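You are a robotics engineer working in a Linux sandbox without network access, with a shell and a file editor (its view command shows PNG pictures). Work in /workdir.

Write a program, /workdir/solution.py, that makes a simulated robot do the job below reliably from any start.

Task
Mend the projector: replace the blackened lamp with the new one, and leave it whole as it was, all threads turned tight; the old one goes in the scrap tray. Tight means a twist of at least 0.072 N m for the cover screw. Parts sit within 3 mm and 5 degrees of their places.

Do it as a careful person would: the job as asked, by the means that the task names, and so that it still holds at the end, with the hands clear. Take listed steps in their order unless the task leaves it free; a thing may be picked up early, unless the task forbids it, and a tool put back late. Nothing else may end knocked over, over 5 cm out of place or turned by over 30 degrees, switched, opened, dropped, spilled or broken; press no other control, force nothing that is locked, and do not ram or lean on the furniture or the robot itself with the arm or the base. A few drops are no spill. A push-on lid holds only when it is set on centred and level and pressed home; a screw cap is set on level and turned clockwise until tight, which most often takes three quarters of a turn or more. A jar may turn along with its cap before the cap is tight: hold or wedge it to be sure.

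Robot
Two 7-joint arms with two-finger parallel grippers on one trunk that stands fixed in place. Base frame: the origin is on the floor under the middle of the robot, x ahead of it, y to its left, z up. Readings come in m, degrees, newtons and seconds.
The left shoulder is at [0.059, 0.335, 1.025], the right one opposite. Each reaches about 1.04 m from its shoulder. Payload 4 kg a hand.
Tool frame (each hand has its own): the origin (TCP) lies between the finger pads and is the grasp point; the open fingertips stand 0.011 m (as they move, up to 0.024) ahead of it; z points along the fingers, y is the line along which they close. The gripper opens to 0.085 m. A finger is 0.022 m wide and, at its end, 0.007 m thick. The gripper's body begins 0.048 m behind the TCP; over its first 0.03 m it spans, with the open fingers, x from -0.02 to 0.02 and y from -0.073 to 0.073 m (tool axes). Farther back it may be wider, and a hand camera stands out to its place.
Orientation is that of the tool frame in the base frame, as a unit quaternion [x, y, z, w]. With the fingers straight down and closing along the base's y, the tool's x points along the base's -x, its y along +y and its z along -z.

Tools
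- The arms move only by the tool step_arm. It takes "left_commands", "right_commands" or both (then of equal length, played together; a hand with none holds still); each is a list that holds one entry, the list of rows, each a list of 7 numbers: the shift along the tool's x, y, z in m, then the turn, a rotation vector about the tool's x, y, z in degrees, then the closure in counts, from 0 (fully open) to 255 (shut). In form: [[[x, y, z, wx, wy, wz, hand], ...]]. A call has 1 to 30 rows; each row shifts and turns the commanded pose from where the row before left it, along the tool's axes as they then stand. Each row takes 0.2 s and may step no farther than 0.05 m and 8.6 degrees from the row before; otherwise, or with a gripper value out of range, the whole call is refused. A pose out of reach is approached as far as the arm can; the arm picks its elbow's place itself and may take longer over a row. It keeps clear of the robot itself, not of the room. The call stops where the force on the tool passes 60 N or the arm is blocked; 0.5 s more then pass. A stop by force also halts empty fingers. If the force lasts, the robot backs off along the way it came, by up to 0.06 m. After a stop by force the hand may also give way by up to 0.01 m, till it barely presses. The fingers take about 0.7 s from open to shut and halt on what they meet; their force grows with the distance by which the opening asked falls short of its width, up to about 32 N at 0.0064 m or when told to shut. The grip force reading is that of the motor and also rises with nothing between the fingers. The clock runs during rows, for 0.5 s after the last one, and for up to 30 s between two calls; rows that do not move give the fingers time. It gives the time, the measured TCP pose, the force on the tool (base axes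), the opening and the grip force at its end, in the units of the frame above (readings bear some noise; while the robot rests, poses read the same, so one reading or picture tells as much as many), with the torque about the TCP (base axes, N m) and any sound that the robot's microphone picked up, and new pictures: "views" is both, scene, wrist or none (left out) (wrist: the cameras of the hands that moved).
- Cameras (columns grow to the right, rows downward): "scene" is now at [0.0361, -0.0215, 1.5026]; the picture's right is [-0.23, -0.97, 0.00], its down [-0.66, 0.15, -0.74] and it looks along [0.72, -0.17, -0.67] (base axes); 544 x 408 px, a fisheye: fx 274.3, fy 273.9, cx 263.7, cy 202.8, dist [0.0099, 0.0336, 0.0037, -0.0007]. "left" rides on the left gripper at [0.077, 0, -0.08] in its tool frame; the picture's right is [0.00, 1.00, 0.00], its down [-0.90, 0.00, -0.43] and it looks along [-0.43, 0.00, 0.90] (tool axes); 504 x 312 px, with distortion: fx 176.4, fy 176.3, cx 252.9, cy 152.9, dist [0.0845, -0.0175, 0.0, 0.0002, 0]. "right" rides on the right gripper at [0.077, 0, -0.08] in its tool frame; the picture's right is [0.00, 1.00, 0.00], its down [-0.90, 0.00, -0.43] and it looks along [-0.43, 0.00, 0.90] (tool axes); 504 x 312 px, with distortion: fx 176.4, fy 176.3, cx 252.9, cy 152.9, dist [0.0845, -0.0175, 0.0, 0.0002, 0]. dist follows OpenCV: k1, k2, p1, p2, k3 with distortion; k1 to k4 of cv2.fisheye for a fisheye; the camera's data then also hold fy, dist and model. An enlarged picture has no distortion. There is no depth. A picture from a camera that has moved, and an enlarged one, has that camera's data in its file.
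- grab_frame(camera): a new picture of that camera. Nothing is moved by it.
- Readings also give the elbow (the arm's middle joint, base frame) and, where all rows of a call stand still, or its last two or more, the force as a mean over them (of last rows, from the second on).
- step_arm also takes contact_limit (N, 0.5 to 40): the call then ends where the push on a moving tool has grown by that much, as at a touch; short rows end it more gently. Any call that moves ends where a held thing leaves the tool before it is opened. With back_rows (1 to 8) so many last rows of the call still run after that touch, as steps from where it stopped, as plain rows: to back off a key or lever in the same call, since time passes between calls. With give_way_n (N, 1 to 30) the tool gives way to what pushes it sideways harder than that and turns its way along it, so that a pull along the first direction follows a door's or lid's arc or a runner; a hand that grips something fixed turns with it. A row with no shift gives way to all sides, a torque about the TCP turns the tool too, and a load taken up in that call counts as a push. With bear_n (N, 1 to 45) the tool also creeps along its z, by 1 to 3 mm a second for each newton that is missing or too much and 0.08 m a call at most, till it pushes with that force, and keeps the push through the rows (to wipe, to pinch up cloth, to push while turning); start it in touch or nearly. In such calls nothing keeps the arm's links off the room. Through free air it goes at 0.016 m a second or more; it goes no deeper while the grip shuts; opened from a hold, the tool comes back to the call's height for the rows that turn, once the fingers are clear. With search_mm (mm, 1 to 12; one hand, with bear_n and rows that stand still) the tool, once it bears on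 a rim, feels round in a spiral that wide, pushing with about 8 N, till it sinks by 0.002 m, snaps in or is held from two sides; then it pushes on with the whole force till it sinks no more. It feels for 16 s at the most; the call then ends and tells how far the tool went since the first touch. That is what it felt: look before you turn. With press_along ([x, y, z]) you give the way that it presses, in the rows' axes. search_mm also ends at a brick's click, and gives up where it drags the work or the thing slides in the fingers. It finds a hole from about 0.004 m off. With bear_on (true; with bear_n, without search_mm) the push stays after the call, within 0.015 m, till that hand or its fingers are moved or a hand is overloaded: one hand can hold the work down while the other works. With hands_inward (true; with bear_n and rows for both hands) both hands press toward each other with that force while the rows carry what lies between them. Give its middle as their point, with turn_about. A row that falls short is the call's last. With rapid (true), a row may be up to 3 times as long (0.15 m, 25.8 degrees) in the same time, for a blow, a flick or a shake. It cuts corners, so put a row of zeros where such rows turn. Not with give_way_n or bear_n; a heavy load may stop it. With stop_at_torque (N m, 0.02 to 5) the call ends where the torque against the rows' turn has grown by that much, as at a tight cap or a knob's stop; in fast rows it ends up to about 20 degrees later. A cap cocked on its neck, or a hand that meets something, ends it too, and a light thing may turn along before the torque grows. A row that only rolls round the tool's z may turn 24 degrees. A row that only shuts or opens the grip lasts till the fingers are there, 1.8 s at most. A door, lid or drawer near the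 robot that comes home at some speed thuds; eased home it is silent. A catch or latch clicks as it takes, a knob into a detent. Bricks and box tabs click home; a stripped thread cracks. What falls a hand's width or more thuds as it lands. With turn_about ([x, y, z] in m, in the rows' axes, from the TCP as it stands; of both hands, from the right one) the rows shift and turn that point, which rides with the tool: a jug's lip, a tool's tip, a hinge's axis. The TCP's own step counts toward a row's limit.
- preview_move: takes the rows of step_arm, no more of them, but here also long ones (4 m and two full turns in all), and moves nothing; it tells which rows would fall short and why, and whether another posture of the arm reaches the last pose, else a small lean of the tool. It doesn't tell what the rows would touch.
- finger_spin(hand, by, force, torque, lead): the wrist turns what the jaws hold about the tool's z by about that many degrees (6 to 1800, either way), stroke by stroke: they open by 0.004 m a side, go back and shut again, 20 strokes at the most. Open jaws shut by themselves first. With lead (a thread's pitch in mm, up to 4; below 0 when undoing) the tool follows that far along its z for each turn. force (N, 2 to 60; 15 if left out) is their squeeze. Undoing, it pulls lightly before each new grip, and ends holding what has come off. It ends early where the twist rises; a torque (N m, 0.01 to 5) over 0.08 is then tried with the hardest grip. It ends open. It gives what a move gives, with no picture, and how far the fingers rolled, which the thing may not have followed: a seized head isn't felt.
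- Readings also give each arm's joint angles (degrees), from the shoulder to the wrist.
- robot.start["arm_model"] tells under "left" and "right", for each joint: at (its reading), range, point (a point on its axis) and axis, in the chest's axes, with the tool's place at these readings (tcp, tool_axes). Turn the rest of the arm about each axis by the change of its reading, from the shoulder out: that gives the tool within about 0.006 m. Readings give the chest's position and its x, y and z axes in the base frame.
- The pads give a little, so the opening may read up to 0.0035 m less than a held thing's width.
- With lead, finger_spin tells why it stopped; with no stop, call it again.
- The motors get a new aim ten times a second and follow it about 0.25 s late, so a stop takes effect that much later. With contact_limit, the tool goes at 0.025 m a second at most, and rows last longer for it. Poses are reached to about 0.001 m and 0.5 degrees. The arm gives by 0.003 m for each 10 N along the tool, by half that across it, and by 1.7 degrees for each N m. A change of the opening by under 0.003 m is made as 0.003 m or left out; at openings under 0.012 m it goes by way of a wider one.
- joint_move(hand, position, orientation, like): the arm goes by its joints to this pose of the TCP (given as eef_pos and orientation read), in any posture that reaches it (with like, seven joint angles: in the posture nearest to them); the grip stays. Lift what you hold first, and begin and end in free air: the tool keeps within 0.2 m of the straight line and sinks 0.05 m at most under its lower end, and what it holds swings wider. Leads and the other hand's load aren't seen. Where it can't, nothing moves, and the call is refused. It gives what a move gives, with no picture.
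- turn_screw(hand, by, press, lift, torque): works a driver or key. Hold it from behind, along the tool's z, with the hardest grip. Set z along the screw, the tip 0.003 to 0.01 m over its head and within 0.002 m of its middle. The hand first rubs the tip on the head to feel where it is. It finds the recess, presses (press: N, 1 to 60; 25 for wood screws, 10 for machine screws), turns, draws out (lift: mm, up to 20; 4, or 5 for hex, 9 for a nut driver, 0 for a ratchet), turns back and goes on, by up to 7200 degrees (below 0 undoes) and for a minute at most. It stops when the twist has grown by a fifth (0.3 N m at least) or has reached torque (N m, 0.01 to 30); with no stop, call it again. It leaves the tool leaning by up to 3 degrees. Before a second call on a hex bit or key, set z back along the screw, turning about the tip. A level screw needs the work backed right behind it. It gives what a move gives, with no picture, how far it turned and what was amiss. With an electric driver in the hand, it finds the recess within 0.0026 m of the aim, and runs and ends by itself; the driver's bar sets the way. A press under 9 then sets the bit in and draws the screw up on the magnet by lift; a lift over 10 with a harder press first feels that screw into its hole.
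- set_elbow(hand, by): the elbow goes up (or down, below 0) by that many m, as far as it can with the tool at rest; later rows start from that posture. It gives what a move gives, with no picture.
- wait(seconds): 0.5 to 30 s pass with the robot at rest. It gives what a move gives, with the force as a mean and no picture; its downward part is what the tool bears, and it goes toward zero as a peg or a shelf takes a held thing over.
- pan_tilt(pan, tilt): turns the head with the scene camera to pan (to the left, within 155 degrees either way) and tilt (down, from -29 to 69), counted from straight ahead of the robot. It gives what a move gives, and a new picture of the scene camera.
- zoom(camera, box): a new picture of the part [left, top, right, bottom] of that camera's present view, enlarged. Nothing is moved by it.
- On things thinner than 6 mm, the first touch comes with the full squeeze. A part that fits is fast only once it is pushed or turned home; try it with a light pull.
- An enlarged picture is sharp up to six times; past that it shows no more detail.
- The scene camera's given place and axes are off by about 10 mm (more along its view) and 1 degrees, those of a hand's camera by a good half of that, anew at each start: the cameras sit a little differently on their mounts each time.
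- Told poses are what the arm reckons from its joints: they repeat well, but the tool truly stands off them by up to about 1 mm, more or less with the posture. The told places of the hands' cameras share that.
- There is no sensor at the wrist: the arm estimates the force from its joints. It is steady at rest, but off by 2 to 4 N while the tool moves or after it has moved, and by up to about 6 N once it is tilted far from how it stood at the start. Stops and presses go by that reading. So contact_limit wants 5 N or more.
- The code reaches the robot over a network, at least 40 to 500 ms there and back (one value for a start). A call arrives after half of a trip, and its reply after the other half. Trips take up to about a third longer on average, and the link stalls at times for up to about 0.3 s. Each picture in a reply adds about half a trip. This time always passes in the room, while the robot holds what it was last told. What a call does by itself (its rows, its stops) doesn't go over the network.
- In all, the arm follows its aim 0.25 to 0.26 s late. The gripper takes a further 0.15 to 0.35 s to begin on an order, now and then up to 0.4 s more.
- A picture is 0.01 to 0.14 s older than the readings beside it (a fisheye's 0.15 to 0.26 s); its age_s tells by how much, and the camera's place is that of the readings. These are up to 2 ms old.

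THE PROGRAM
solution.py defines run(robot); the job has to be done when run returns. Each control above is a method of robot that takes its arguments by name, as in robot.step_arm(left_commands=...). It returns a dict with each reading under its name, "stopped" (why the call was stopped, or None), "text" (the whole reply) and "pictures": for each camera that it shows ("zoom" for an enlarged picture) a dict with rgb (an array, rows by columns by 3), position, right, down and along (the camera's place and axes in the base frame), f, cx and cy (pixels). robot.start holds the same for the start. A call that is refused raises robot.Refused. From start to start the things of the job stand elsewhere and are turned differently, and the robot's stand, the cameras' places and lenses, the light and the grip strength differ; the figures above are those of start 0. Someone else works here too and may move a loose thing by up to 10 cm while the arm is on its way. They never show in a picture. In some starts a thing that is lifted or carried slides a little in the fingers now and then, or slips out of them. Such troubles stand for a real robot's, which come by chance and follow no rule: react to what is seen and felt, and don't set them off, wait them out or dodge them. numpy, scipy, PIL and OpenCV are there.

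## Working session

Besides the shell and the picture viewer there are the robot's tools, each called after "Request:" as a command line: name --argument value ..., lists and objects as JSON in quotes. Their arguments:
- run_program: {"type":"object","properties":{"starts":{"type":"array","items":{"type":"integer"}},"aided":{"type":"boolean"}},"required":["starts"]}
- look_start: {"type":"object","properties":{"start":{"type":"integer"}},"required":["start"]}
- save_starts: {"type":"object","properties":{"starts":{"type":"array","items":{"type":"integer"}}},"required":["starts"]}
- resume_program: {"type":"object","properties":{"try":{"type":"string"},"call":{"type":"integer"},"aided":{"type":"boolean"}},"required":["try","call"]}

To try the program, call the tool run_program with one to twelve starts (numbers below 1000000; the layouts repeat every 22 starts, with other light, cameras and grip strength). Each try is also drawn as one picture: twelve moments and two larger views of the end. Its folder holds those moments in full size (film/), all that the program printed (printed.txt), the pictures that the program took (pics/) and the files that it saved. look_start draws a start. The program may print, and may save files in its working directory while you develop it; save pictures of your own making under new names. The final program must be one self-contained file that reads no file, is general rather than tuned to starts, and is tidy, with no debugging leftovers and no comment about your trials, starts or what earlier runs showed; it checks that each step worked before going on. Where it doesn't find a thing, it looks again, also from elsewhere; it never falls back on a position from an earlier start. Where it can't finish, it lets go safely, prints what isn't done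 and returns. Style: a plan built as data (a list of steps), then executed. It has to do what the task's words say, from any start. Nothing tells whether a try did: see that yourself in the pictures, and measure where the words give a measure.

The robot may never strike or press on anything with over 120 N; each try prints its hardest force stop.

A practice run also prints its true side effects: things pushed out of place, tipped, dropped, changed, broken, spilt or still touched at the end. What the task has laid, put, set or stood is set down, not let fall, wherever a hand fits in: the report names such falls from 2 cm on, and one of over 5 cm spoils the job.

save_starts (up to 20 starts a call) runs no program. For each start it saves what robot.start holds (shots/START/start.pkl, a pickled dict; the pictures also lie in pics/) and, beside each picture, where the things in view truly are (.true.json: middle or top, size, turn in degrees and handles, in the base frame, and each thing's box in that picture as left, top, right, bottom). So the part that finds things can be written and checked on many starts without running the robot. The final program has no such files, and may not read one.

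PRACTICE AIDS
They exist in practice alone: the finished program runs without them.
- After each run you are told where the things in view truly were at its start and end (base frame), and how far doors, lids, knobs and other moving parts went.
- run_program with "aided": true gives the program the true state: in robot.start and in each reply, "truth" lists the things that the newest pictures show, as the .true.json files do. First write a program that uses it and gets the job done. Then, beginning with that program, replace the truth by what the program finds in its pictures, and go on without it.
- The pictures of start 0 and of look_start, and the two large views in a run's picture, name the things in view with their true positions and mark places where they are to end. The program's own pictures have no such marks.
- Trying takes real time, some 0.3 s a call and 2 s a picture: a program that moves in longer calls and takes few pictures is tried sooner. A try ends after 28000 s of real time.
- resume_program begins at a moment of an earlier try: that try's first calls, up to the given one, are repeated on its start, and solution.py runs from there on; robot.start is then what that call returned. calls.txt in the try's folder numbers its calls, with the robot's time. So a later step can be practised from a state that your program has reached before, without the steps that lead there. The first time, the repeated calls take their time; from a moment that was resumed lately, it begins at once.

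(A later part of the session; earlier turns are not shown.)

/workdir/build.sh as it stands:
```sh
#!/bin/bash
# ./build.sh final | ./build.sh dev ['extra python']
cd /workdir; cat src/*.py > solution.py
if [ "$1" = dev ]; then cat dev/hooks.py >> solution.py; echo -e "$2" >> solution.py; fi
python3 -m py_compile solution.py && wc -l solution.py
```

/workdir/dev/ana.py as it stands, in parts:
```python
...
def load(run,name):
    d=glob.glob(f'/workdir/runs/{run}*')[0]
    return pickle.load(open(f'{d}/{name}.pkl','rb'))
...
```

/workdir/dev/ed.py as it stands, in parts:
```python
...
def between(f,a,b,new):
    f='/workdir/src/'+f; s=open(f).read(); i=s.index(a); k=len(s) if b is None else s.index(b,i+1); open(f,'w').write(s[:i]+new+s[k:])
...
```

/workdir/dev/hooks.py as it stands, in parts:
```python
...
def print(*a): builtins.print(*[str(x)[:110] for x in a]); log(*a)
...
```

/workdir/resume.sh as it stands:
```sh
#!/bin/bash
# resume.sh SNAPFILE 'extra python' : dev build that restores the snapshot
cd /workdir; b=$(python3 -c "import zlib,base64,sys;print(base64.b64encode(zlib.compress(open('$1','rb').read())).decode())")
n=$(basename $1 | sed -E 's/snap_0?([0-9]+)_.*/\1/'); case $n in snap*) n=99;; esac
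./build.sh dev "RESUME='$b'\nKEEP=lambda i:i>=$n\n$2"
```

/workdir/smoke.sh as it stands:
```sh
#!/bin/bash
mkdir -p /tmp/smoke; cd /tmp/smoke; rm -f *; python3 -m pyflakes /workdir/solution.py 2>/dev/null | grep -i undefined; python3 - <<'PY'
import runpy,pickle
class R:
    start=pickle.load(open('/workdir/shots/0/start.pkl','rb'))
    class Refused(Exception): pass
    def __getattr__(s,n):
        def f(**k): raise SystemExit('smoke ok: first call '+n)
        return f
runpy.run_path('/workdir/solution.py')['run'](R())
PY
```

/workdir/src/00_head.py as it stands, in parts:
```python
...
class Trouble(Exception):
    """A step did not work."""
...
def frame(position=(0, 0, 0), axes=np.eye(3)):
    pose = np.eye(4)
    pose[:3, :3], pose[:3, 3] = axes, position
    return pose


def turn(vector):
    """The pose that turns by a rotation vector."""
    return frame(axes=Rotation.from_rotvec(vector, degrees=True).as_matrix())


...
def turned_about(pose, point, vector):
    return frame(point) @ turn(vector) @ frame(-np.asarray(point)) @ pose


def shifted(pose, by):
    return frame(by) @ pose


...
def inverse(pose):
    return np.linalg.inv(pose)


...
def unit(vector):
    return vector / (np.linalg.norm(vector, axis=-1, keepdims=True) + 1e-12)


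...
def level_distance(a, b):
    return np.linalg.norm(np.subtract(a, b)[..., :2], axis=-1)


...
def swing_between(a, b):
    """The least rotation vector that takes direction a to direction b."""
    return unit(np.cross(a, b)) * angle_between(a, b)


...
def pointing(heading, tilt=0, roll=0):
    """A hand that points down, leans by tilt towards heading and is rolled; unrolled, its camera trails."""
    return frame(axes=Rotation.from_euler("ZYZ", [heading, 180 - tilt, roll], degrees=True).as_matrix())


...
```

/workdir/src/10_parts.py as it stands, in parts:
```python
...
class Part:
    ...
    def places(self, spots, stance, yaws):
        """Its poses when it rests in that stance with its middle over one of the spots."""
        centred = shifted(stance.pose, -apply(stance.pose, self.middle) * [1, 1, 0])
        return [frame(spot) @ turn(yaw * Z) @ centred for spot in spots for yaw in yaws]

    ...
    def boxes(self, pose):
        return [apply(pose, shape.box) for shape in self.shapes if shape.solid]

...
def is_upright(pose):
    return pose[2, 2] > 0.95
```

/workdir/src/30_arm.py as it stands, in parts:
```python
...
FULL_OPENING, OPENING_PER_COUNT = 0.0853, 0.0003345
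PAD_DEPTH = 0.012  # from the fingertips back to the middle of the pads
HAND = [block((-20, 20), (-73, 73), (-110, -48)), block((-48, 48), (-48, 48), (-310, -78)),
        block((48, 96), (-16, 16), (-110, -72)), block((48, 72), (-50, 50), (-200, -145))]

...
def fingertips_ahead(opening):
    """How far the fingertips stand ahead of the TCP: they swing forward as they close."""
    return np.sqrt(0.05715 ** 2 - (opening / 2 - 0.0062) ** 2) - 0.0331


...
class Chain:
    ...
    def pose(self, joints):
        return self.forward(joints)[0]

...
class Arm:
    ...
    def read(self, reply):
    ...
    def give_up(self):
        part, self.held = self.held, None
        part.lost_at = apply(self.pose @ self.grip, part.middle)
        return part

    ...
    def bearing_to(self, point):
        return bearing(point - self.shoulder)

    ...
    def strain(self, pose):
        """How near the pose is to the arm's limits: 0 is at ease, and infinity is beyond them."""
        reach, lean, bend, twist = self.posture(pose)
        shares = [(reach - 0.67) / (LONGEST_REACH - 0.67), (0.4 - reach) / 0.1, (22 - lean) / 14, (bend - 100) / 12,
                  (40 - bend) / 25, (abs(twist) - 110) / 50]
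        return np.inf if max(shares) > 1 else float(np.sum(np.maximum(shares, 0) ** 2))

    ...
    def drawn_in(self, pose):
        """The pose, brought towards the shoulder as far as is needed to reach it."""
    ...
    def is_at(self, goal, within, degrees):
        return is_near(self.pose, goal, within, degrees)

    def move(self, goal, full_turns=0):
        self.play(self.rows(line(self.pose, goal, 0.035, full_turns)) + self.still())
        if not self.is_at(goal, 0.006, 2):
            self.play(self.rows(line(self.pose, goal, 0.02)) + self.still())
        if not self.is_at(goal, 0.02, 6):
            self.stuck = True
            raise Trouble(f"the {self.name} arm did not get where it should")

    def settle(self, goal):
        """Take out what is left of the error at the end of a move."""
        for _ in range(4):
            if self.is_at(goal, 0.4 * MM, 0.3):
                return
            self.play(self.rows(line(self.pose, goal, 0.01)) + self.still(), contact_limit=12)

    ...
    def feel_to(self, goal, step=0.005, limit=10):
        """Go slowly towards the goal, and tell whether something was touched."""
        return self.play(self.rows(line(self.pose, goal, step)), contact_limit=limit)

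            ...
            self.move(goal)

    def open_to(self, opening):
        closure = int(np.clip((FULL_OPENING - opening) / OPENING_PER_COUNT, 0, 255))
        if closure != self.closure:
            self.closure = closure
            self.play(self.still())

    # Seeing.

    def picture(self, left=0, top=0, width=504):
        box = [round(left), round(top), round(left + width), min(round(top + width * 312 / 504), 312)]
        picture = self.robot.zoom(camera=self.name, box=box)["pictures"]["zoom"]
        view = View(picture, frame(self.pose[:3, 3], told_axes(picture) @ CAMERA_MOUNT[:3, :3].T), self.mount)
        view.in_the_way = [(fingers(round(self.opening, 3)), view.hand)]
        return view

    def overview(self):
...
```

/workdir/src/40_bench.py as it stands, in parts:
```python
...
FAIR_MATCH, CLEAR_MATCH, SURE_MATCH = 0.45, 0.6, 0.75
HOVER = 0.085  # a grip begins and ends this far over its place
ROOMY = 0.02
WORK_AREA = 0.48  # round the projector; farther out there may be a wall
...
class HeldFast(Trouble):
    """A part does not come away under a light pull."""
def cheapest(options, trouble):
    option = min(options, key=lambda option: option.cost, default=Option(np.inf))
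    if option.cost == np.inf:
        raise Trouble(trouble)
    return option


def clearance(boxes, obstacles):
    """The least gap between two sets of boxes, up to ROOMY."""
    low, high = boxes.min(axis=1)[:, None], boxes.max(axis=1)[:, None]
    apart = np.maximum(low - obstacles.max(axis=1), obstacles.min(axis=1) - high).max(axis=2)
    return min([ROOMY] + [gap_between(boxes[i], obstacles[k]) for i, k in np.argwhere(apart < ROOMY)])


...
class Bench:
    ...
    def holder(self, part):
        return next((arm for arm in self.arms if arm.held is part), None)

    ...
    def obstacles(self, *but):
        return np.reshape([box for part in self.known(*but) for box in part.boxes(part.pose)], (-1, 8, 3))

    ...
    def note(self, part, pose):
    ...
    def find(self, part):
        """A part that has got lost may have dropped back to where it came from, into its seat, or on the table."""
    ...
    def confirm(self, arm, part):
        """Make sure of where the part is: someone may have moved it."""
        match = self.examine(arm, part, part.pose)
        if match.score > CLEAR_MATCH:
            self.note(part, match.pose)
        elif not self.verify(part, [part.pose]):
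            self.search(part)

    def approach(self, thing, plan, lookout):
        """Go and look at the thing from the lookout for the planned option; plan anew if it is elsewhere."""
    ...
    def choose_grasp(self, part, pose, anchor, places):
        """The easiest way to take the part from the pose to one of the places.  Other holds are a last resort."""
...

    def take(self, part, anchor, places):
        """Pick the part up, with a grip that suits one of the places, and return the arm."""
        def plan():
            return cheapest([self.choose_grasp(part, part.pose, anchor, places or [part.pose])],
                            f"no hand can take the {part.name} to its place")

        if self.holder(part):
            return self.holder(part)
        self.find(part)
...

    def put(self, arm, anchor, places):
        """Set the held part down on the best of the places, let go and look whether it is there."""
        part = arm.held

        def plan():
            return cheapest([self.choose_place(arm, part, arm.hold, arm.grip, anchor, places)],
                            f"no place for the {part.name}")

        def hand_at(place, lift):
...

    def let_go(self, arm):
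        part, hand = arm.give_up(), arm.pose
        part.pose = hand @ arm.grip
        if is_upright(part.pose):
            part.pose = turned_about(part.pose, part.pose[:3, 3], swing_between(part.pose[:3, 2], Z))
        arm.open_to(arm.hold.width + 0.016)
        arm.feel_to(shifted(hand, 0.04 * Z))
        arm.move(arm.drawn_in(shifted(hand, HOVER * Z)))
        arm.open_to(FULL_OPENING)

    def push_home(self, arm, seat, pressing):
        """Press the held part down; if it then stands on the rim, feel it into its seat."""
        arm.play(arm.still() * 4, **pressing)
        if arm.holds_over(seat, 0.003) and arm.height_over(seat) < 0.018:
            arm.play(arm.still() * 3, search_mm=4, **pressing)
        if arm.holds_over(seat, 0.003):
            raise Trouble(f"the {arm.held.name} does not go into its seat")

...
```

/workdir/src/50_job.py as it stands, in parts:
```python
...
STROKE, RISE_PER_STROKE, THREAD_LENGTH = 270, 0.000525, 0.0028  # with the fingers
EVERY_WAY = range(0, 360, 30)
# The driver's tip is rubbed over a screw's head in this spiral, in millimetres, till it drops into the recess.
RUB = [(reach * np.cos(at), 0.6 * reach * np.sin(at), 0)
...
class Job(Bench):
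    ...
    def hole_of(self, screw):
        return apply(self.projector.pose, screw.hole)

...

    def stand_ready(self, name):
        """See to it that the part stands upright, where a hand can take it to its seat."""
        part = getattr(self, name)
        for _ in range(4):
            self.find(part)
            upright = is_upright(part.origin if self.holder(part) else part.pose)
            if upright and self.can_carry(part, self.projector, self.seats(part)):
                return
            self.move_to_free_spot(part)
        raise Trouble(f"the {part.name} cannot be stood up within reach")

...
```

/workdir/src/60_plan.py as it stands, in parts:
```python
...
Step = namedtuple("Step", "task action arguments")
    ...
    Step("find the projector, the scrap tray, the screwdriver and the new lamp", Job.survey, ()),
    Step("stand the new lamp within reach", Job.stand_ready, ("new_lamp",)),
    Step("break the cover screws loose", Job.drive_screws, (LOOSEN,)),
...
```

Request:
resume_program --try "044_start13" --call 205 --aided true

```text
start 13: the program ran to its end; ended at 422 s after 30 calls; force stops 0; side effects: none; picture: runs/045_start13/film.png
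truly, at the start (base frame, m): projector middle [0.701, 0.141, 0.81], turned -77.0 degrees; lamp middle [0.594, -0.044, 0.776], turned 70.0 degrees; lamp cover middle [0.714, 0.083, 0.843], turned -77.0 degrees; scrap tray top [0.724, 0.377, 0.744], turned -110.0 degrees; stubby screwdriver middle [0.655, -0.092, 0.764], turned -89.0 degrees; projector board middle [0.651, -0.152, 0.75], turned -89.0 degrees
truly, at the end (base frame, m): projector middle [0.701, 0.141, 0.81], turned -77.0 degrees; lamp middle [0.565, 0.537, 0.768], turned 67.0 degrees; lamp cover middle [0.714, 0.083, 0.843], turned -77.0 degrees; cover screw middle [0.737, 0.051, 0.882], turned -38.0 degrees; cover screw middle [0.691, 0.115, 0.882], turned -40.0 degrees; scrap tray top [0.724, 0.377, 0.744], turned -110.0 degrees; stubby screwdriver middle [0.656, -0.092, 0.764], turned -90.0 degrees; projector leaflet middle [0.975, 0.17, 0.873], turned -91.0 degrees; projector board middle [0.651, -0.152, 0.75], turned -89.0 degrees; scrap tray middle [0.724, 0.377, 0.752], turned -110.0 degrees
The projector is mended.
```

```bash
cd /workdir && cut -c1-200 runs/045_start13/log.txt | sed -E 's/ +/ /g'
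```

```text
 373 c206 The projector is mended.
 373 c206 plan projector cost 34.3 left [0.7347 0.0523 0.9077] tilt 7 posture [ 0.723 65.736 86.665 0. ]
 374 c207 left 3 {} [0.6452, 0.1506, 0.9906] F [1.0, 0.0, -0.2] T -0.11 w 0.0848 g 0.1 j [11, 38, -6, 64, -1, 70, 29] 
 376 c208 left 5 {} [0.7122, 0.0613, 0.9902] F [-0.4, 0.4, -0.2] T -0.05 w 0.0848 g 0.1 j [22, 60, 1, 19, -1, 95, 1] 
 378 c209 left 3 {} [0.7262, 0.0556, 0.9435] F [0.3, 0.6, 0.2] T -0.04 w 0.0848 g 0.0 j [22, 62, 1, 22, -1, 89, 1] 
 378 c210 examine left projector v001 score 0.98 [0.714 0.083 0.8074] d 0.23 err [-0.5 -0. 0.2] yaw -76.9/-77.0 tilt 0.0/0
 380 c211 left 1 {} [0.7263, 0.0557, 0.9431] F [-0.2, 0.5, -0.2] T -0.08 w 0.0 g 23.9 j [22, 62, 1, 22, -1, 89, 1] 
 381 c212 left 2 {} [0.7225, 0.069, 0.9204] F [0.9, 0.2, 0.2] T -0.06 w 0.0 g 23.1 j [22, 60, 1, 32, -1, 82, 2] 
 386 c213 left 19 {'contact_limit': 6} [0.7224, 0.0692, 0.9087] F [0.7, 0.6, 2.1] T -0.16 w 0.0 g 19.3 j [22, 60, 1, 34, -1, 80, 2] stopped in row 18 (left hand): the force on the tool changed by
 387 c214 left 2 {} [0.7221, 0.0689, 0.9198] F [-0.9, 1.4, 1.6] T -0.21 w 0.0 g 23.1 j [22, 59, 1, 34, -1, 81, 1] 
 388 c215 left 2 {} [0.7346, 0.0518, 0.9198] F [-0.2, -0.6, 0.9] T 0.01 w 0.0 g 23.6 j [22, 66, 1, 19, -1, 89, 1] 
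 389 c216 left 2 {} [0.7344, 0.0517, 0.9217] F [0.3, -0.2, 0.7] T -0.11 w 0.0 g 23.7 j [22, 64, 1, 21, -1, 88, 1] 
 393 c217 left 19 {'contact_limit': 6} [0.7344, 0.052, 0.9117] F [-0.8, 0.4, 2.5] T 0.05 w 0.0 g 19.1 j [23, 64, 1, 23, -1, 86, 1] stopped in row 15 (left hand): the force on the tool changed by 
 394 c218 left 2 {} [0.734, 0.0522, 0.9198] F [0.6, 0.8, 1.7] T -0.01 w 0.0 g 23.2 j [23, 64, 1, 22, -1, 87, 0] 
 395 c219 left 1 {} [0.7341, 0.0522, 0.9202] F [0.7, 1.0, 1.7] T -0.01 w 0.0168 g 0.2 j [23, 64, 1, 22, -1, 87, 0] 
 398 c220 left 6 {} [0.7351, 0.0521, 0.9199] F [1.1, -0.3, 0.3] T 0.03 w 0.0168 g 0.0 j [18, 67, -32, 19, 30, 90, 130] 
 400 c221 left 5 {'contact_limit': 10} [0.7334, 0.0517, 0.9103] F [0.4, -0.2, 0.2] T -0.03 w 0.0168 g 0.1 j [17, 67, -32, 22, 30, 88, 129] 
 401 c222 left 2 {'contact_limit': 12} [0.7346, 0.0517, 0.9097] F [0.3, -0.1, 0.4] T -0.03 w 0.0168 g 0.0 j [17, 67, -32, 22, 30, 88, 129] 
 402 c223 left 2 {'contact_limit': 12} [0.7345, 0.0518, 0.9095] F [0.4, -0.3, 1.7] T -0.03 w 0.0168 g 0.0 j [17, 67, -32, 22, 30, 88, 129] 
 403 c224 left 2 {'contact_limit': 12} [0.7345, 0.0518, 0.9094] F [0.6, -0.4, 2.6] T -0.01 w 0.0168 g 0.0 j [17, 67, -32, 22, 30, 88, 129] 
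 405 c225 left 1 {} [0.7348, 0.0524, 0.9118] F [-0.3, 1.0, 4.7] T -0.09 w 0.0 g 19.1 j [17, 67, -32, 22, 30, 88, 129] 
 407 c226 left 1 {} [0.7345, 0.0526, 0.9116] F [-0.1, 0.3, -0.3] T -0.04 w 0.0168 g 0.1 j [17, 67, -32, 22, 30, 88, 129] 
 408 c227 left 1 {} [0.7345, 0.052, 0.9095] F [-0.4, 0.2, 2.2] T 0.0 w 0.0168 g 0.1 j [17, 67, -32, 22, 30, 88, 129] 
 409 c228 left 2 {} [0.7335, 0.0517, 0.9189] F [0.1, -0.6, 0.0] T -0.05 w 0.0168 g 0.0 j [17, 67, -32, 21, 30, 89, 130] 
 412 c229 left 6 {} [0.7346, 0.0516, 0.9202] F [1.4, -0.9, 0.0] T -0.07 w 0.0168 g 0.1 j [27, 65, 28, 22, -26, 88, 6] 
 413 c230 left 1 {} [0.7346, 0.0524, 0.9196] F [1.0, -0.8, -0.3] T -0.04 w 0.0 g 23.7 j [27, 65, 28, 22, -26, 88, 6] 
 414 c231 left 2 {} [0.7343, 0.0517, 0.9201] F [1.2, -1.5, 0.2] T -0.08 w 0.0 g 23.5 j [27, 65, 28, 22, -26, 89, 6] 
 418 c232 left 19 {'contact_limit': 6} [0.7344, 0.0519, 0.9119] F [1.7, -1.9, 1.9] T -0.01 w 0.0 g 19.2 j [27, 65, 28, 24, -26, 87, 6] stopped in row 15 (left hand): the force on the tool changed
 419 c233 left 2 {} [0.7341, 0.0521, 0.9191] F [1.9, -0.1, -0.1] T -0.05 w 0.0 g 23.0 j [27, 65, 28, 22, -26, 89, 6] 
 420 c234 left 2 {} [0.7299, 0.053, 0.9427] F [0.1, -0.4, -0.3] T -0.02 w 0.0 g 23.7 j [26, 64, 28, 20, -26, 92, 5] 
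 422 c235 left 1 {} [0.7298, 0.0541, 0.9429] F [1.1, -0.3, -0.5] T -0.08 w 0.0852 g 0.0 j [26, 64, 28, 20, -26, 92, 5] 
 422 c235 spin 0 1 3 height 0.2 hold False seated 3.0
 422 c235 END real 303
```

```bash
cd /workdir && cat lay2.py; python3 lay2.py | head -40; cat dev/tour.py | head -40
```

```text
import json,glob,numpy as np
for i in range(22):
    T={}
    for f in glob.glob(f'shots/{i}/pics/*.true.json'):
        for t in json.load(open(f))['things']:
            if 'centre' in t: T[t['name']]=t
    def s(n):
        t=T.get(n)
        return '%-26s'%('-' if not t else '(%.3f,%6.3f)%5.0f%s'%(t['centre'][0],t['centre'][1],t['yaw'],' L' if t['tilt']>30 else ''))
    print('%2d'%i,'cov',s('lamp cover'),'drv',s('stubby screwdriver'),'lamp',s('lamp'),'tray',s('scrap tray'),'brd',s('projector board'),[n for n in T if n not in('lamp cover','stubby screwdriver','lamp','scrap tray','projector board','projector','cover screw')])
 0 cov (0.646,-0.004)  -82        drv (0.673,-0.190)  -84        lamp (0.787,-0.163)  168        tray (0.707, 0.282)  -72        brd (0.675,-0.250)  -84        []
 1 cov (0.562, 0.389)  -62        drv (0.755, 0.325)  -50        lamp (0.819, 0.433)  -78        tray (0.437, 0.664)  -56        brd -                          []
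 2 cov (0.611, 0.091)  -76        drv -                          lamp (0.843,-0.049)  -90 L      tray (0.671, 0.380) -122        brd -                          []
 3 cov (0.628,-0.013) -117        drv -                          lamp (0.842,-0.182)  -92        tray -                          brd -                          []
 4 cov (0.645,-0.013)  -86        drv (0.723,-0.200)  -84        lamp (0.822,-0.138)   -8        tray -                          brd -                          []
 5 cov (0.639,-0.025) -100        drv (0.705,-0.190)  -91        lamp (0.803,-0.198)  113        tray -                          brd (0.699,-0.250)  -91        []
 6 cov (0.670, 0.084) -116        drv (0.682,-0.105)  -87        lamp (0.730,-0.056)   50        tray -                          brd (0.680,-0.166)  -87        []
 7 cov (0.640,-0.013)  -69        drv (0.684,-0.193)  -86        lamp (0.799,-0.164)   41        tray -                          brd -                          []
 8 cov (0.586, 0.004)  -78        drv (0.649,-0.183)  -84        lamp (0.712,-0.168)   93        tray -                          brd (0.650,-0.243)  -84        []
 9 cov (0.583, 0.077) -107        drv (0.670,-0.095)  -90        lamp (0.808,-0.055)  116        tray (0.689, 0.415)  -80        brd (0.665,-0.155)  -90        []
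10 cov (0.565, 0.386)  -45        drv -                          lamp (0.841, 0.478)  145 L      tray (0.480, 0.657)  -41        brd -                          []
11 cov (0.668, 0.029) -100        drv -                          lamp (0.764,-0.151)   42        tray (0.688, 0.319) -112        brd -                          []
12 cov (0.595,-0.019) -105        drv (0.676,-0.213)  -84        lamp (0.743,-0.150)   43        tray -                          brd (0.677,-0.273)  -84        []
13 cov (0.714, 0.083)  -77        drv (0.655,-0.092)  -89        lamp (0.594,-0.044)   70        tray -                          brd (0.651,-0.152)  -89        []
14 cov (0.638,-0.027)  -89        drv (0.728,-0.212)  -91        lamp (0.808,-0.183)  -91        tray -                          brd -                          []
15 cov (0.564, 0.014)  -92        drv (0.668,-0.162)  -87        lamp (0.778,-0.141)   48        tray (0.722, 0.260) -107        brd (0.665,-0.222)  -87        []
16 cov (0.603, 0.412)  -31        drv -                          lamp (0.675, 0.317) -106        tray (0.431, 0.690)  -32        brd -                          []
17 cov (0.647,-0.021) -113        drv -                          lamp (0.728,-0.159)   39        tray (0.675, 0.271) -102        brd -                          []
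18 cov (0.600, 0.086)  -79        drv -                          lamp (0.833,-0.030)   93 L      tray (0.681, 0.392) -110        brd -                          []
19 cov (0.577,-0.026) -111        drv -                          lamp (0.824,-0.186)    0        tray -                          brd -                          []
20 cov (0.705,-0.118)  -78        drv (0.672,-0.315)  -95        lamp (0.837,-0.314)  -97 L      tray (0.676, 0.170) -100        brd (0.661,-0.374)  -95        []
21 cov (0.698, 0.078)  -99        drv (0.663,-0.094)  -86        lamp (0.715,-0.073)   23        tray (0.680, 0.396) -121        brd (0.662,-0.154)  -86        []
exec(open('/workdir/dev/off.py').read())
exec(compile(open('/workdir/src/40_bench.py').read(),'b','exec')); exec(compile(open('/workdir/src/50_job.py').read(),'j','exec'))
class Fake:
    start=pickle.load(open('/workdir/shots/0/start.pkl','rb'))
def load_tour(f):
    T=pickle.load(open(f,'rb'))
    for t in T:
        vs=[]
        for d in t['views']:
            v=View(d['pic'],d['hand'],inverse(d['hand'])@d['camera']); v.raw=d['pic']['rgb']; v.in_the_way=[(fingers(0.085),v.hand)]; vs.append(v)
        t['views']=vs
    truth={}
    for t in T: truth.update(t['truth'])
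    return T,truth
def true_proj(truth):
    c=truth['lamp cover'][0]; return frame([*c['centre'][:2],.8072])@turn(c['yaw']*Z)
def load_snap(f):
    import io
    job=Job(Fake); PARTS=['projector','leaflet','tray','driver','new_lamp','old_lamp','shield','cover']
    class U(pickle.Unpickler):
        def persistent_load(s,n): return Fake if n=='robot' else job.arms[int(n[3])] if n.startswith('arm') else globals()[n] if n.startswith('BY_') else getattr(job,n)
    d=U(open(f,'rb')).load(); vars(job).update(d['job']); job.head.mount=d['head']
    for s,v in zip(job.screws,d['screws']): vars(s).update(v)
    for a,v in zip(job.arms,d['arms']): vars(a).update(v)
    for n,v in d['parts'].items(): vars(getattr(job,n)).update(v)
    return job
```

```bash
cd /workdir && cat > dev/z6.py <<'EOF'
exec(open('/workdir/dev/tour.py').read())
import json,glob
job=Job(Fake)
for i in range(22):
    T={}
    for f in glob.glob(f'/workdir/shots/{i}/pics/*.true.json'):
        for t in json.load(open(f))['things']:
            if 'centre' in t: T[t['name']]=t
    c=T['lamp cover']; job.projector.pose=frame([*c['centre'][:2],.8072])@turn(c['yaw']*Z)
    out=[]
    for s in job.screws:
        hole=job.hole_of(s); o=[]
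        for arm,tilt in product(job.arms,np.arange(0,12,.5)):
            hand=pointing(arm.bearing_to(hole),tilt,180); hand=shifted(hand,hole-fingertips_ahead(0)*hand[:3,2])
            o.append((arm.strain(hand)+arm.strain(shifted(hand,.012*Z))+5*tilt,arm.name,tilt,round(float(level_distance(hole,arm.shoulder)),3)))
        out.append(min(o)[1:])
    print(i,out)
EOF
python3 dev/z6.py; grep -h "spin \|plan projector cost" runs/044_start{6,10,16}/log.txt | grep -B1 "spin " | grep -v "^--" | sed -E 's/ +/ /g; s/.*plan projector cost [0-9.]+ (left|right) .* tilt ([0-9]+) .*/\1 tilt \2/' | paste - - 
```

```text
0 [('right', np.float64(0.0), 0.676), ('left', np.float64(0.0), 0.644)]
1 [('left', np.float64(0.0), 0.534), ('left', np.float64(0.0), 0.479)]
2 [('left', np.float64(0.0), 0.638), ('left', np.float64(0.0), 0.57)]
3 [('right', np.float64(0.0), 0.632), ('left', np.float64(0.0), 0.65)]
4 [('right', np.float64(0.0), 0.668), ('left', np.float64(0.0), 0.649)]
5 [('right', np.float64(0.0), 0.648), ('left', np.float64(0.0), 0.656)]
6 [('left', np.float64(0.0), 0.674), ('left', np.float64(0.0), 0.649)]
7 [('right', np.float64(0.0), 0.675), ('left', np.float64(0.0), 0.639)]
8 [('right', np.float64(0.0), 0.629), ('left', np.float64(0.0), 0.586)]
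9 [('left', np.float64(0.0), 0.606), ('left', np.float64(0.0), 0.564)]
10 [('left', np.float64(0.0), 0.544), ('left', np.float64(0.0), 0.474)]
11 [('right', np.float64(0.5), 0.698), ('left', np.float64(0.0), 0.657)]
12 [('right', np.float64(0.0), 0.608), ('left', np.float64(0.0), 0.617)]
13 [('left', np.float64(6.5), 0.735), ('left', np.float64(0.0), 0.669)]
14 [('right', np.float64(0.0), 0.654), ('left', np.float64(0.0), 0.651)]
15 [('left', np.float64(0.0), 0.63), ('left', np.float64(0.0), 0.567)]
16 [('left', np.float64(0.0), 0.587), ('left', np.float64(0.0), 0.512)]
17 [('right', np.float64(0.0), 0.649), ('left', np.float64(0.0), 0.668)]
18 [('left', np.float64(0.0), 0.629), ('left', np.float64(0.0), 0.562)]
19 [('right', np.float64(0.0), 0.585), ('left', np.float64(0.0), 0.609)]
20 [('right', np.float64(0.0), 0.693), ('right', np.float64(0.0), 0.672)]
21 [('left', np.float64(2.5), 0.712), ('left', np.float64(0.0), 0.667)]
left tilt 0	 460 c253 spin 0 1 7 height 3.2 hold True seated 4.1
left tilt 0	 589 c309 spin 1 1 7 height 3.3 hold True seated 3.7
left tilt 0	 1114 c590 spin 0 -1 7 height -0.1 hold True seated 4.1
left tilt 0	 1164 c621 spin 0 -1 1 height 0.0 hold True seated 4.1
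left tilt 0	 1286 c679 spin 1 -1 7 height 0.1 hold False seated 3.7
left tilt 0	 1333 c712 spin 1 -1 1 height 0.3 hold False seated 3.7
left tilt 0	 1401 c745 spin 1 -1 3 height 0.2 hold True seated 3.7
left tilt 0	 1452 c778 spin 1 -1 1 height 0.6 hold True seated 3.7
left tilt 0	 683 c378 spin 0 1 7 height 3.1 hold True seated 4.1
left tilt 0	 802 c433 spin 1 1 7 height 3.0 hold True seated 4.2
left tilt 0	 1252 c693 spin 0 -1 7 height 0.3 hold True seated 4.1
left tilt 0	 1304 c725 spin 0 -1 1 height 0.1 hold True seated 4.1
left tilt 0	 1425 c782 spin 1 -1 7 height -0.5 hold True seated 4.2
left tilt 0	 1478 c815 spin 1 -1 1 height -0.2 hold True seated 4.2
left tilt 0	 1552 c853 spin 1 -1 3 height -0.2 hold True seated 4.2
left tilt 0	 1607 c886 spin 1 -1 1 height -0.2 hold False seated 4.2
left tilt 0	 1647 c911 spin 1 -1 3 height -0.4 hold False seated 4.2
left tilt 0	 1701 c944 spin 1 -1 1 height -0.2 hold True seated 4.2
left tilt 0	 479 c266 spin 0 1 7 height 3.0 hold True seated 4.0
left tilt 0	 598 c321 spin 1 1 7 height 3.5 hold True seated 3.9
left tilt 0	 1097 c608 spin 0 -1 7 height 0.0 hold True seated 4.0
left tilt 0	 1150 c641 spin 0 -1 1 height -0.1 hold True seated 4.0
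left tilt 0	 1273 c699 spin 1 -1 7 height 0.2 hold True seated 3.9
left tilt 0	 1324 c732 spin 1 -1 1 height 0.2 hold True seated 3.9
left tilt 0	 1399 c773 spin 1 -1 3 height 0.4 hold True seated 3.9
left tilt 0	 1450 c806 spin 1 -1 1 height 0.3 hold False seated 3.9
left tilt 0	 1518 c839 spin 1 -1 3 height 0.1 hold True seated 3.9
left tilt 0	 1571 c872 spin 1 -1 1 height 0.2 hold True seated 3.9
```

```bash
cd /workdir && for s in 6 10 16; do echo == $s; sed -n '/STEP 12/,/STEP 15/p' runs/044_start$s/log.txt | grep -E "spin |slots|STEP" | sed -E 's/ +/ /g; s/v[0-9]+ //; s/true \[[0-9.]+\]//' | cut -c1-130; done
```

```text
== 6
 987 c538 STEP 12 run the first screw in real 1030
 1114 c590 spin 0 -1 7 height -0.1 hold True seated 4.1
 1119 c596 slots 0 score 0.77 bearing 79.9 off [-0.1 0.5]  [(-10.0, 0, 0.887, [1.2, -0.5])]
 1164 c621 spin 0 -1 1 height 0.0 hold True seated 4.1
 1170 c627 slots 0 score 0.78 bearing 79.1 off [1. 0.6]  [(-11.0, 0, 0.887, [1.5, -0.5])]
 1170 c627 STEP 13 run the second screw in real 1194
 1286 c679 spin 1 -1 7 height 0.1 hold False seated 3.7
 1289 c684 slots 1 score 0.85 bearing 82.2 off [ 0.2 -0.3]  [(-8.0, 0, 0.887, [0.9, -0.8])]
 1333 c712 spin 1 -1 1 height 0.3 hold False seated 3.7
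 1401 c745 spin 1 -1 3 height 0.2 hold True seated 3.7
 1405 c750 slots 1 score 0.83 bearing 76.7 off [ 0.3 -0.2]  [(-14.0, 0, 0.887, [0.9, -0.7])]
 1452 c778 spin 1 -1 1 height 0.6 hold True seated 3.7
 1458 c784 slots 1 score 0.80 bearing 74.7 off [ 0.3 -0.3]  [(-15.0, 0, 0.887, [0.8, -0.5])]
 1458 c784 STEP 14 tighten the cover screws real 1424
 1462 c789 slots 0 score 0.80 bearing 79.3 off [1. 0.7]  [(-10.0, 0, 0.887, [1.4, -0.4])]
 1467 c794 slots 1 score 0.79 bearing 75.2 off [ 0.3 -0.2]  [(-15.0, 0, 0.887, [0.9, -0.4])]
 1620 c865 STEP 14 tighten the cover screws real 1574
 1747 c945 slots 0 score 0.86 bearing 37.2 off [1.2 0.6]  [(-52.0, 0, 0.887, [-0.2, 1.0])]
 1752 c950 slots 1 score 0.86 bearing 32.8 off [ 0.7 -0.3]  [(-57.0, 0, 0.887, [-0.4, 0.8])]
 1752 c950 STEP 15 take the hands clear real 1672
== 10
 1130 c643 STEP 12 run the first screw in real 1103
 1252 c693 spin 0 -1 7 height 0.3 hold True seated 4.1
 1257 c698 slots 0 score 0.80 bearing 61.7 off [-1.1 0.1]  [(63.0, 0, 0.887, [-0.7, 1.3])]
 1304 c725 spin 0 -1 1 height 0.1 hold True seated 4.1
 1308 c730 slots 0 score 0.83 bearing 62.2 off [-1.2 0.1]  [(62.0, 0, 0.887, [-0.7, 1.5])]
 1308 c730 STEP 13 run the second screw in real 1253
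 1425 c782 spin 1 -1 7 height -0.5 hold True seated 4.2
 1430 c787 slots 1 score 0.88 bearing 17.0 off [ 0.1 -0.3]  [(107.0, 0, 0.887, [0.1, 0.8])]
 1478 c815 spin 1 -1 1 height -0.2 hold True seated 4.2
 1483 c820 slots 1 score 0.87 bearing 4.4 off [ 0.1 -0.2]  [(95.0, 0, 0.887, [0.3, 1.0])]
 1552 c853 spin 1 -1 3 height -0.2 hold True seated 4.2
 1556 c858 slots 1 score 0.87 bearing 3.7 off [-0.1 -0.2]  [(94.0, 0, 0.887, [0.2, 1.1])]
 1607 c886 spin 1 -1 1 height -0.2 hold False seated 4.2
 1647 c911 spin 1 -1 3 height -0.4 hold False seated 4.2
 1652 c916 slots 1 score 0.85 bearing 5.4 off [-0.2 -0.3]  [(95.0, 0, 0.887, [-0.0, 0.9])]
 1701 c944 spin 1 -1 1 height -0.2 hold True seated 4.2
 1706 c949 slots 1 score 0.87 bearing 88.1 off [-0.2 -0.2]  [(88.0, 0, 0.887, [-0.1, 0.8])]
 1706 c949 STEP 14 tighten the cover screws real 1569
 1711 c954 slots 0 score 0.79 bearing 63.9 off [-1.3 0.3]  [(63.0, 0, 0.887, [-0.9, 1.7])]
 1716 c959 slots 1 score 0.87 bearing 88.1 off [-0.2 -0.3]  [(88.0, 0, 0.887, [-0.1, 1.0])]
 1882 c1045 slots 0 score 0.82 bearing 20.6 off [-1.4 0.2]  [(21.0, 0, 0.887, [-0.9, 0.9])]
 1887 c1050 slots 1 score 0.84 bearing 55.9 off [-0.5 -0.1]  [(56.0, 0, 0.887, [-0.1, 0.1])]
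 1887 c1050 STEP 15 take the hands clear real 1745
== 16
 978 c556 STEP 12 run the first screw in real 978
 1097 c608 spin 0 -1 7 height 0.0 hold True seated 4.0
 1100 c613 slots 0 score 0.86 bearing 65.0 off [0.2 0.3]  [(65.0, 0, 0.887, [-0.9, 1.0])]
 1150 c641 spin 0 -1 1 height -0.1 hold True seated 4.0
 1154 c646 slots 0 score 0.86 bearing 63.8 off [-0.3 0.6]  [(64.0, 0, 0.887, [-1.0, 0.9])]
 1154 c646 STEP 13 run the second screw in real 1157
 1273 c699 spin 1 -1 7 height 0.2 hold True seated 3.9
 1277 c704 slots 1 score 0.86 bearing 70.6 off [1. 0.1]  [(71.0, 0, 0.887, [0.3, -0.1])]
 1324 c732 spin 1 -1 1 height 0.2 hold True seated 3.9
 1328 c737 slots 1 score 0.87 bearing 53.5 off [0.7 0.1]  [(53.0, 0, 0.887, [0.1, 0.1])]
 1399 c773 spin 1 -1 3 height 0.4 hold True seated 3.9
 1403 c778 slots 1 score 0.86 bearing 56.0 off [ 0. -0.]  [(56.0, 0, 0.887, [-0.5, 0.0])]
 1450 c806 spin 1 -1 1 height 0.3 hold False seated 3.9
 1518 c839 spin 1 -1 3 height 0.1 hold True seated 3.9
 1522 c844 slots 1 score 0.85 bearing 56.1 off [-0.3 -0.1]  [(56.0, 0, 0.887, [-0.5, -0.1])]
 1571 c872 spin 1 -1 1 height 0.2 hold True seated 3.9
 1575 c877 slots 1 score 0.87 bearing 55.6 off [-0.2 -0. ]  [(56.0, 0, 0.887, [-0.6, -0.5])]
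 1575 c877 STEP 14 tighten the cover screws real 1539
 1580 c882 slots 0 score 0.86 bearing 75.0 off [-1.2 0.3]  [(75.0, 0, 0.887, [-1.6, 0.5])]
 1584 c887 slots 1 score 0.86 bearing 55.8 off [-0.1 -0. ]  [(56.0, 0, 0.887, [-0.8, -0.2])]
 1728 c963 slots 0 score 0.80 bearing 24.5 off [-1.2 0.6]  [(25.0, 0, 0.887, [-1.7, 0.0])]
 1733 c968 slots 1 score 0.87 bearing 6.4 off [-0.3 -0.2]  [(7.0, 0, 0.887, [-0.6, -1.0])]
 1733 c968 STEP 15 take the hands clear real 1709
```

```bash
cd /workdir && for s in 6 10 16 13 1; do echo == $s; sed -n '/STEP 3/,/STEP 6/p' runs/044_start$s/log.txt | grep -E "slots" | sed -E 's/ +/ /g; s/v[0-9]+ //; s/true \[[0-9.]+\]//' | cut -c1-130; grep -m1 "examine.*projector" runs/044_start$s/log.txt | sed 's/.*yaw/yaw/'; done; ls runs | tr '\n' ' ' | cut -c1-1500; ls dev notes* 2>/dev/null | tr '\n' ' '
```

```text
== 6
 91 c66 slots 0 score 0.85 bearing 63.8 off [0.4 0.5]  [(-116.0, 0, 0.887, [-0.9, 1.4])]
 95 c71 slots 1 score 0.86 bearing 64.0 off [-0.2 -0.6]  [(-116.0, 0, 0.887, [-0.7, 0.3])]
 321 c192 slots 0 score 0.86 bearing 11.9 off [0.2 0.5]  [(-77.0, 0, 0.888, [-0.4, 0.7])]
 326 c197 slots 1 score 0.84 bearing 8.4 off [-0.3 -0.7]  [(-81.0, 0, 0.888, [-0.8, 0.1])]
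yaw -116.3/-116.0 tilt 0.0/0
== 10
 275 c160 slots 0 score 0.86 bearing 44.7 off [-0.6 0.4]  [(-45.0, 0, 0.887, [-0.4, 1.9])]
 280 c165 slots 1 score 0.85 bearing 45.0 off [ 0.2 -0.4]  [(-45.0, 0, 0.887, [0.4, 0.6])]
 437 c251 slots 0 score 0.82 bearing 79.2 off [-0.4 0.3]  [(-11.0, 0, 0.888, [-0.1, 1.3])]
 441 c256 slots 1 score 0.86 bearing 65.6 off [ 0.3 -0.5]  [(-24.0, 0, 0.887, [0.6, 0.5])]
 558 c323 slots 1 score 0.84 bearing 11.8 off [ 0.3 -0.4]  [(12.0, 0, 0.888, [-0.0, 0.4])]
yaw -45.3/-45.0 tilt 0.0/0
== 16
 123 c77 slots 0 score 0.74 bearing 59.4 off [-0.5 -0. ]  [(-31.0, 0, 0.887, [-0.7, -0.5])]
 128 c82 slots 1 score 0.86 bearing 59.1 off [ 0.5 -0.3]  [(-31.0, 0, 0.887, [-0.4, -1.0])]
 205 c123 slots 0 score 0.79 bearing 59.4 off [-0.6 0.1]  [(-31.0, 0, 0.887, [-0.7, -0.4])]
 210 c128 slots 1 score 0.86 bearing 59.5 off [ 0.5 -0.2]  [(-31.0, 0, 0.887, [-0.3, -1.2])]
 351 c206 slots 0 score 0.81 bearing 0.8 off [-0.6 0.2]  [(0.0, 0, 0.887, [-0.3, -0.2])]
 355 c211 slots 1 score 0.88 bearing 86.9 off [ 0.4 -0.5]  [(-3.0, 0, 0.887, [-0.4, -1.1])]
yaw -30.9/-31.0 tilt 0.0/0
== 13
 100 c66 slots 0 score 0.82 bearing 12.5 off [-0.3 0.5]  [(-77.0, 0, 0.887, [-0.1, 0.3])]
 106 c71 slots 1 score 0.87 bearing 13.1 off [ 0. -0.5]  [(-77.0, 0, 0.887, [-0.3, -0.3])]
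 369 c200 slots 0 score 0.87 bearing 51.0 off [-0.3 0.5]  [(-40.0, 0, 0.888, [0.0, 0.1])]
 374 c205 slots 1 score 0.88 bearing 50.7 off [-0. -0.5]  [(-39.0, 0, 0.888, [-0.5, -0.5])]
yaw -77.0/-77.0 tilt 0.0/0
== 1
 118 c76 slots 0 score 0.72 bearing 26.8 off [-0.6 0.4]  [(-62.0, 0, 0.887, [-0.7, 0.2])]
 123 c81 slots 1 score 0.87 bearing 27.2 off [ 0.1 -0.4]  [(-62.0, 0, 0.887, [-0.0, -0.7])]
 279 c165 slots 0 score 0.83 bearing 58.1 off [-0.4 0.5]  [(-32.0, 0, 0.887, [-0.5, 0.5])]
 283 c170 slots 1 score 0.85 bearing 56.5 off [ 0.3 -0.5]  [(-33.0, 0, 0.887, [-0.0, -0.6])]
yaw -62.5/-62.0 tilt 0.0/0
003_start0 004_start0 005_start0 006_start0 007_start0 008_start0 009_start0 010_start0 011_start0 012_start0 013_start0 014_start0 015_start0 016_start0 017_start0 018_start110 018_start132 018_start154 018_start176 018_start22 018_start44 018_start66 018_start88 019_start176 020_start0 021_start0 022_start0 023_start0 024_start0 025_start0 026_start12 026_start15 026_start30 026_start4 026_start5 026_start52 026_start7 026_start8 027_start0 028_start0 028_start1 028_start10 028_start13 028_start2 028_start20 029_start0 029_start1 029_start13 029_start2 030_start0 030_start1 030_start13 030_start2 031_start0 031_start13 032_start13 033_start0 033_start13 034_start0 034_start13 035_start1 035_start10 035_start13 035_start16 035_start19 035_start2 035_start20 035_start21 035_start3 035_start6 036_start0 037_start10 037_start22 037_start3 038_start23 038_start24 038_start25 038_start26 038_start28 038_start31 038_start32 038_start35 038_start38 038_start40 038_start42 038_start43 039_start1 039_start10 039_start13 039_start16 039_start18 039_start19 039_start2 039_start20 039_start21 039_start22 039_start3 039_start6 040_start1 040_start10 040_start16 040_start18 040_start2 040_start20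 040_start3 040_start6 041_start1 042_start1 042_start13 042_start16 042_start18 042_start2 042_start20 042_start5 042_start6 043_start0 043_start1 043_start10 043_start13 043_start16 043_start18 043_start19 043_start2 043_start20 043_start21 043_start5 043_start6 044_start0 044_start1 044_start10
dev: ana.py ba.py base.py cal0.npy cal028.pkl e1.py e10.py e11.py e12.py e13.py e14.py e15.py e16.py e17.py e18.py e19.py e2.py e20.py e21.py e3.py e4.py e5.py e6.py e7.py e8.py e9.py ed.py fing.npz fing.py g1.py g2.py h1.py h2.py h3.py hd.py hd2.py hd3.py hooks.py kin.py mod.py off.py s1.py t1.py t2.py t3.py t4.py t5.py tour.py w1.py w2.py x1.py x2.py x3.py x4.py x5.py x6.py y1.py y2.py y3.py z1.py z2.py z3.py z4.py z5.py z6.py 
```

```bash
cd /workdir && python3 - <<'EOF'
import sys; sys.path.insert(0,'/workdir/dev'); from ed import *
between(B,'    def take(self, part, anchor, places):','    def put(','''    def seize(self, part, anchor, places):
        """Close the fingers on the part, with a grip that suits one of the places.  Returns the arm and the hold."""
        def plan():
            return cheapest([self.choose_grasp(part, part.pose, anchor, places or [part.pose])],
                            f"no hand can take the {part.name} to its place")

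        self.find(part)
        _, arm, grasp, hold = self.approach(self.projector if part in self.fitted else part, plan,
                                            lambda option: shifted(option.pose, HOVER * Z))
        arm.open_to(hold.opening)
        arm.move(shifted(grasp, 0.05 * Z))
        if arm.feel_to(shifted(grasp, 0.004 * Z)) and not arm.is_at(grasp, 0.008, 2):
            raise Trouble(f"something is in the way of the fingers at the {part.name}")
        for higher in (0, 0.002, 0.004):  # the fingers may close on the holder that the part lies in
            arm.open_to(hold.opening)
            arm.settle(shifted(grasp, higher * Z))
            arm.open_to(0)
            if arm.opening < hold.width + 0.004:
                break
        if not -0.005 < arm.opening - hold.width < 0.004:
            raise Trouble(f"the fingers did not get the {part.name}")
        return arm, hold

    def take(self, part, anchor, places):
        """Pick the part up, unless it is in a hand already, and return the arm."""
        if self.holder(part):
            return self.holder(part)
        arm, hold = self.seize(part, anchor, places)
        grasp = arm.pose
        if arm.feel_to(shifted(grasp, 0.025 * Z), 0.003, 14 if part is self.cover else 30):
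            arm.feel_to(grasp)
            raise HeldFast(f"the {part.name} is still held fast")
        arm.held, arm.hold, arm.grip, part.origin, part.pose = part, hold, inverse(grasp) @ part.pose, part.pose, None
        self.fitted = [inner for inner in self.fitted if inner is not part]
        arm.move(shifted(grasp, HOVER * Z))
        return arm

''')
between(B,'    def let_go(self, arm):','    def push_home(','''    def let_go(self, arm):
        part = arm.give_up()
        part.pose = arm.pose @ arm.grip
        if is_upright(part.pose):
            part.pose = turned_about(part.pose, part.pose[:3, 3], swing_between(part.pose[:3, 2], Z))
        arm.release(arm.hold)

''')
sub(A,'''    # Seeing.
''','''    def release(self, hold):
        """Open the fingers a little, and draw them off upwards before they spread."""
        start = self.pose
        self.open_to(hold.width + 0.016)
        self.feel_to(shifted(start, 0.04 * Z))
        self.move(self.drawn_in(shifted(start, HOVER * Z)))
        self.open_to(FULL_OPENING)

    # Seeing.
''')
sub(B,'HOVER = 0.085  # a grip begins and ends this far over its place\n','')
sub(A,'PAD_DEPTH = 0.012  # from the fingertips back to the middle of the pads\n','PAD_DEPTH = 0.012  # from the fingertips back to the middle of the pads\nHOVER = 0.085  # a grip begins and ends this far over its place\n')
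sub(J,'''    def stand_ready(self, name):
''','''    def bring_projector_near(self):
        """The fingertips can only turn a screw from straight above: slide the projector if one is too far out."""
        ways = [min(((arm.shoulder - self.hole_of(screw)) * [1, 1, 0] for arm in self.arms), key=np.linalg.norm)
                for screw in self.screws]
        way = max(ways, key=np.linalg.norm)
        pull = unit(way) * np.clip(np.linalg.norm(way) - UPRIGHT_REACH, 0, LONGEST_SLIDE)
        goal = shifted(self.projector.pose, pull)
        room = clearance(np.array(self.projector.boxes(goal)), self.obstacles(self.projector, *self.fitted))
        if np.linalg.norm(pull) > 0.01 and room > 0.005:
            arm, hold = self.seize(self.cover, None, [])
            start = arm.pose[:3, 3]
            arm.feel_to(shifted(arm.pose, pull), 0.002, 25)
            self.note(self.projector, shifted(self.projector.pose, (arm.pose[:3, 3] - start) * [1, 1, 0]))
            arm.release(hold)
            self.confirm(arm, self.projector)

    def stand_ready(self, name):
''')
sub(J,'''EVERY_WAY = range(0, 360, 30)
''','''UPRIGHT_REACH, LONGEST_SLIDE = 0.69, 0.035  # from a shoulder to a screw; of the projector on the table
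EVERY_WAY = range(0, 360, 30)
''')
sub(L,'''    Step("stand the new lamp''','''    Step("slide the projector within reach", Job.bring_projector_near, ()),
    Step("stand the new lamp''')
EOF
./resume.sh runs/044_start2/snap_02_c61.pkl 'ATTEMPTS=1\nVERBOSE=True\nKEEP=lambda i:i==3\nRETREAT=[]' && ./smoke.sh
```

```text
1860 solution.pysmoke ok: first call pan_tilt
```

Request:
resume_program --try "044_start2" --call 61 --aided true

```text
start 2: the program ran to its end; ended at 117 s after 16 calls; force stops 0; side effects: none; picture: runs/046_start2/film.png
truly, at the start (base frame, m): projector middle [0.596, 0.149, 0.81], turned -76.0 degrees; lamp middle [0.843, -0.049, 0.752], turned -90.0 degrees; lamp cover middle [0.611, 0.091, 0.843], turned -76.0 degrees; cover screw middle [0.587, 0.123, 0.882], turned -76.0 degrees; scrap tray top [0.671, 0.38, 0.744], turned -122.0 degrees; scrap tray middle [0.671, 0.38, 0.752], turned -122.0 degrees
truly, at the end (base frame, m): projector middle [0.596, 0.149, 0.81], turned -76.0 degrees; lamp middle [0.865, -0.14, 0.753], turned 90.0 degrees; lamp cover middle [0.611, 0.091, 0.843], turned -76.0 degrees; cover screw middle [0.587, 0.123, 0.882], turned -76.0 degrees; scrap tray top [0.671, 0.38, 0.744], turned -122.0 degrees; stubby screwdriver middle [0.655, -0.109, 0.764], turned -89.0 degrees; projector board middle [0.651, -0.169, 0.75], turned -89.0 degrees; projector leaflet middle [0.96, 0.155, 0.873], turned -103.0 degrees; scrap tray middle [0.671, 0.38, 0.752], turned -122.0 degrees
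Could not stand the new lamp within reach: the fingers did not get the new lamp.
Not done: .
```

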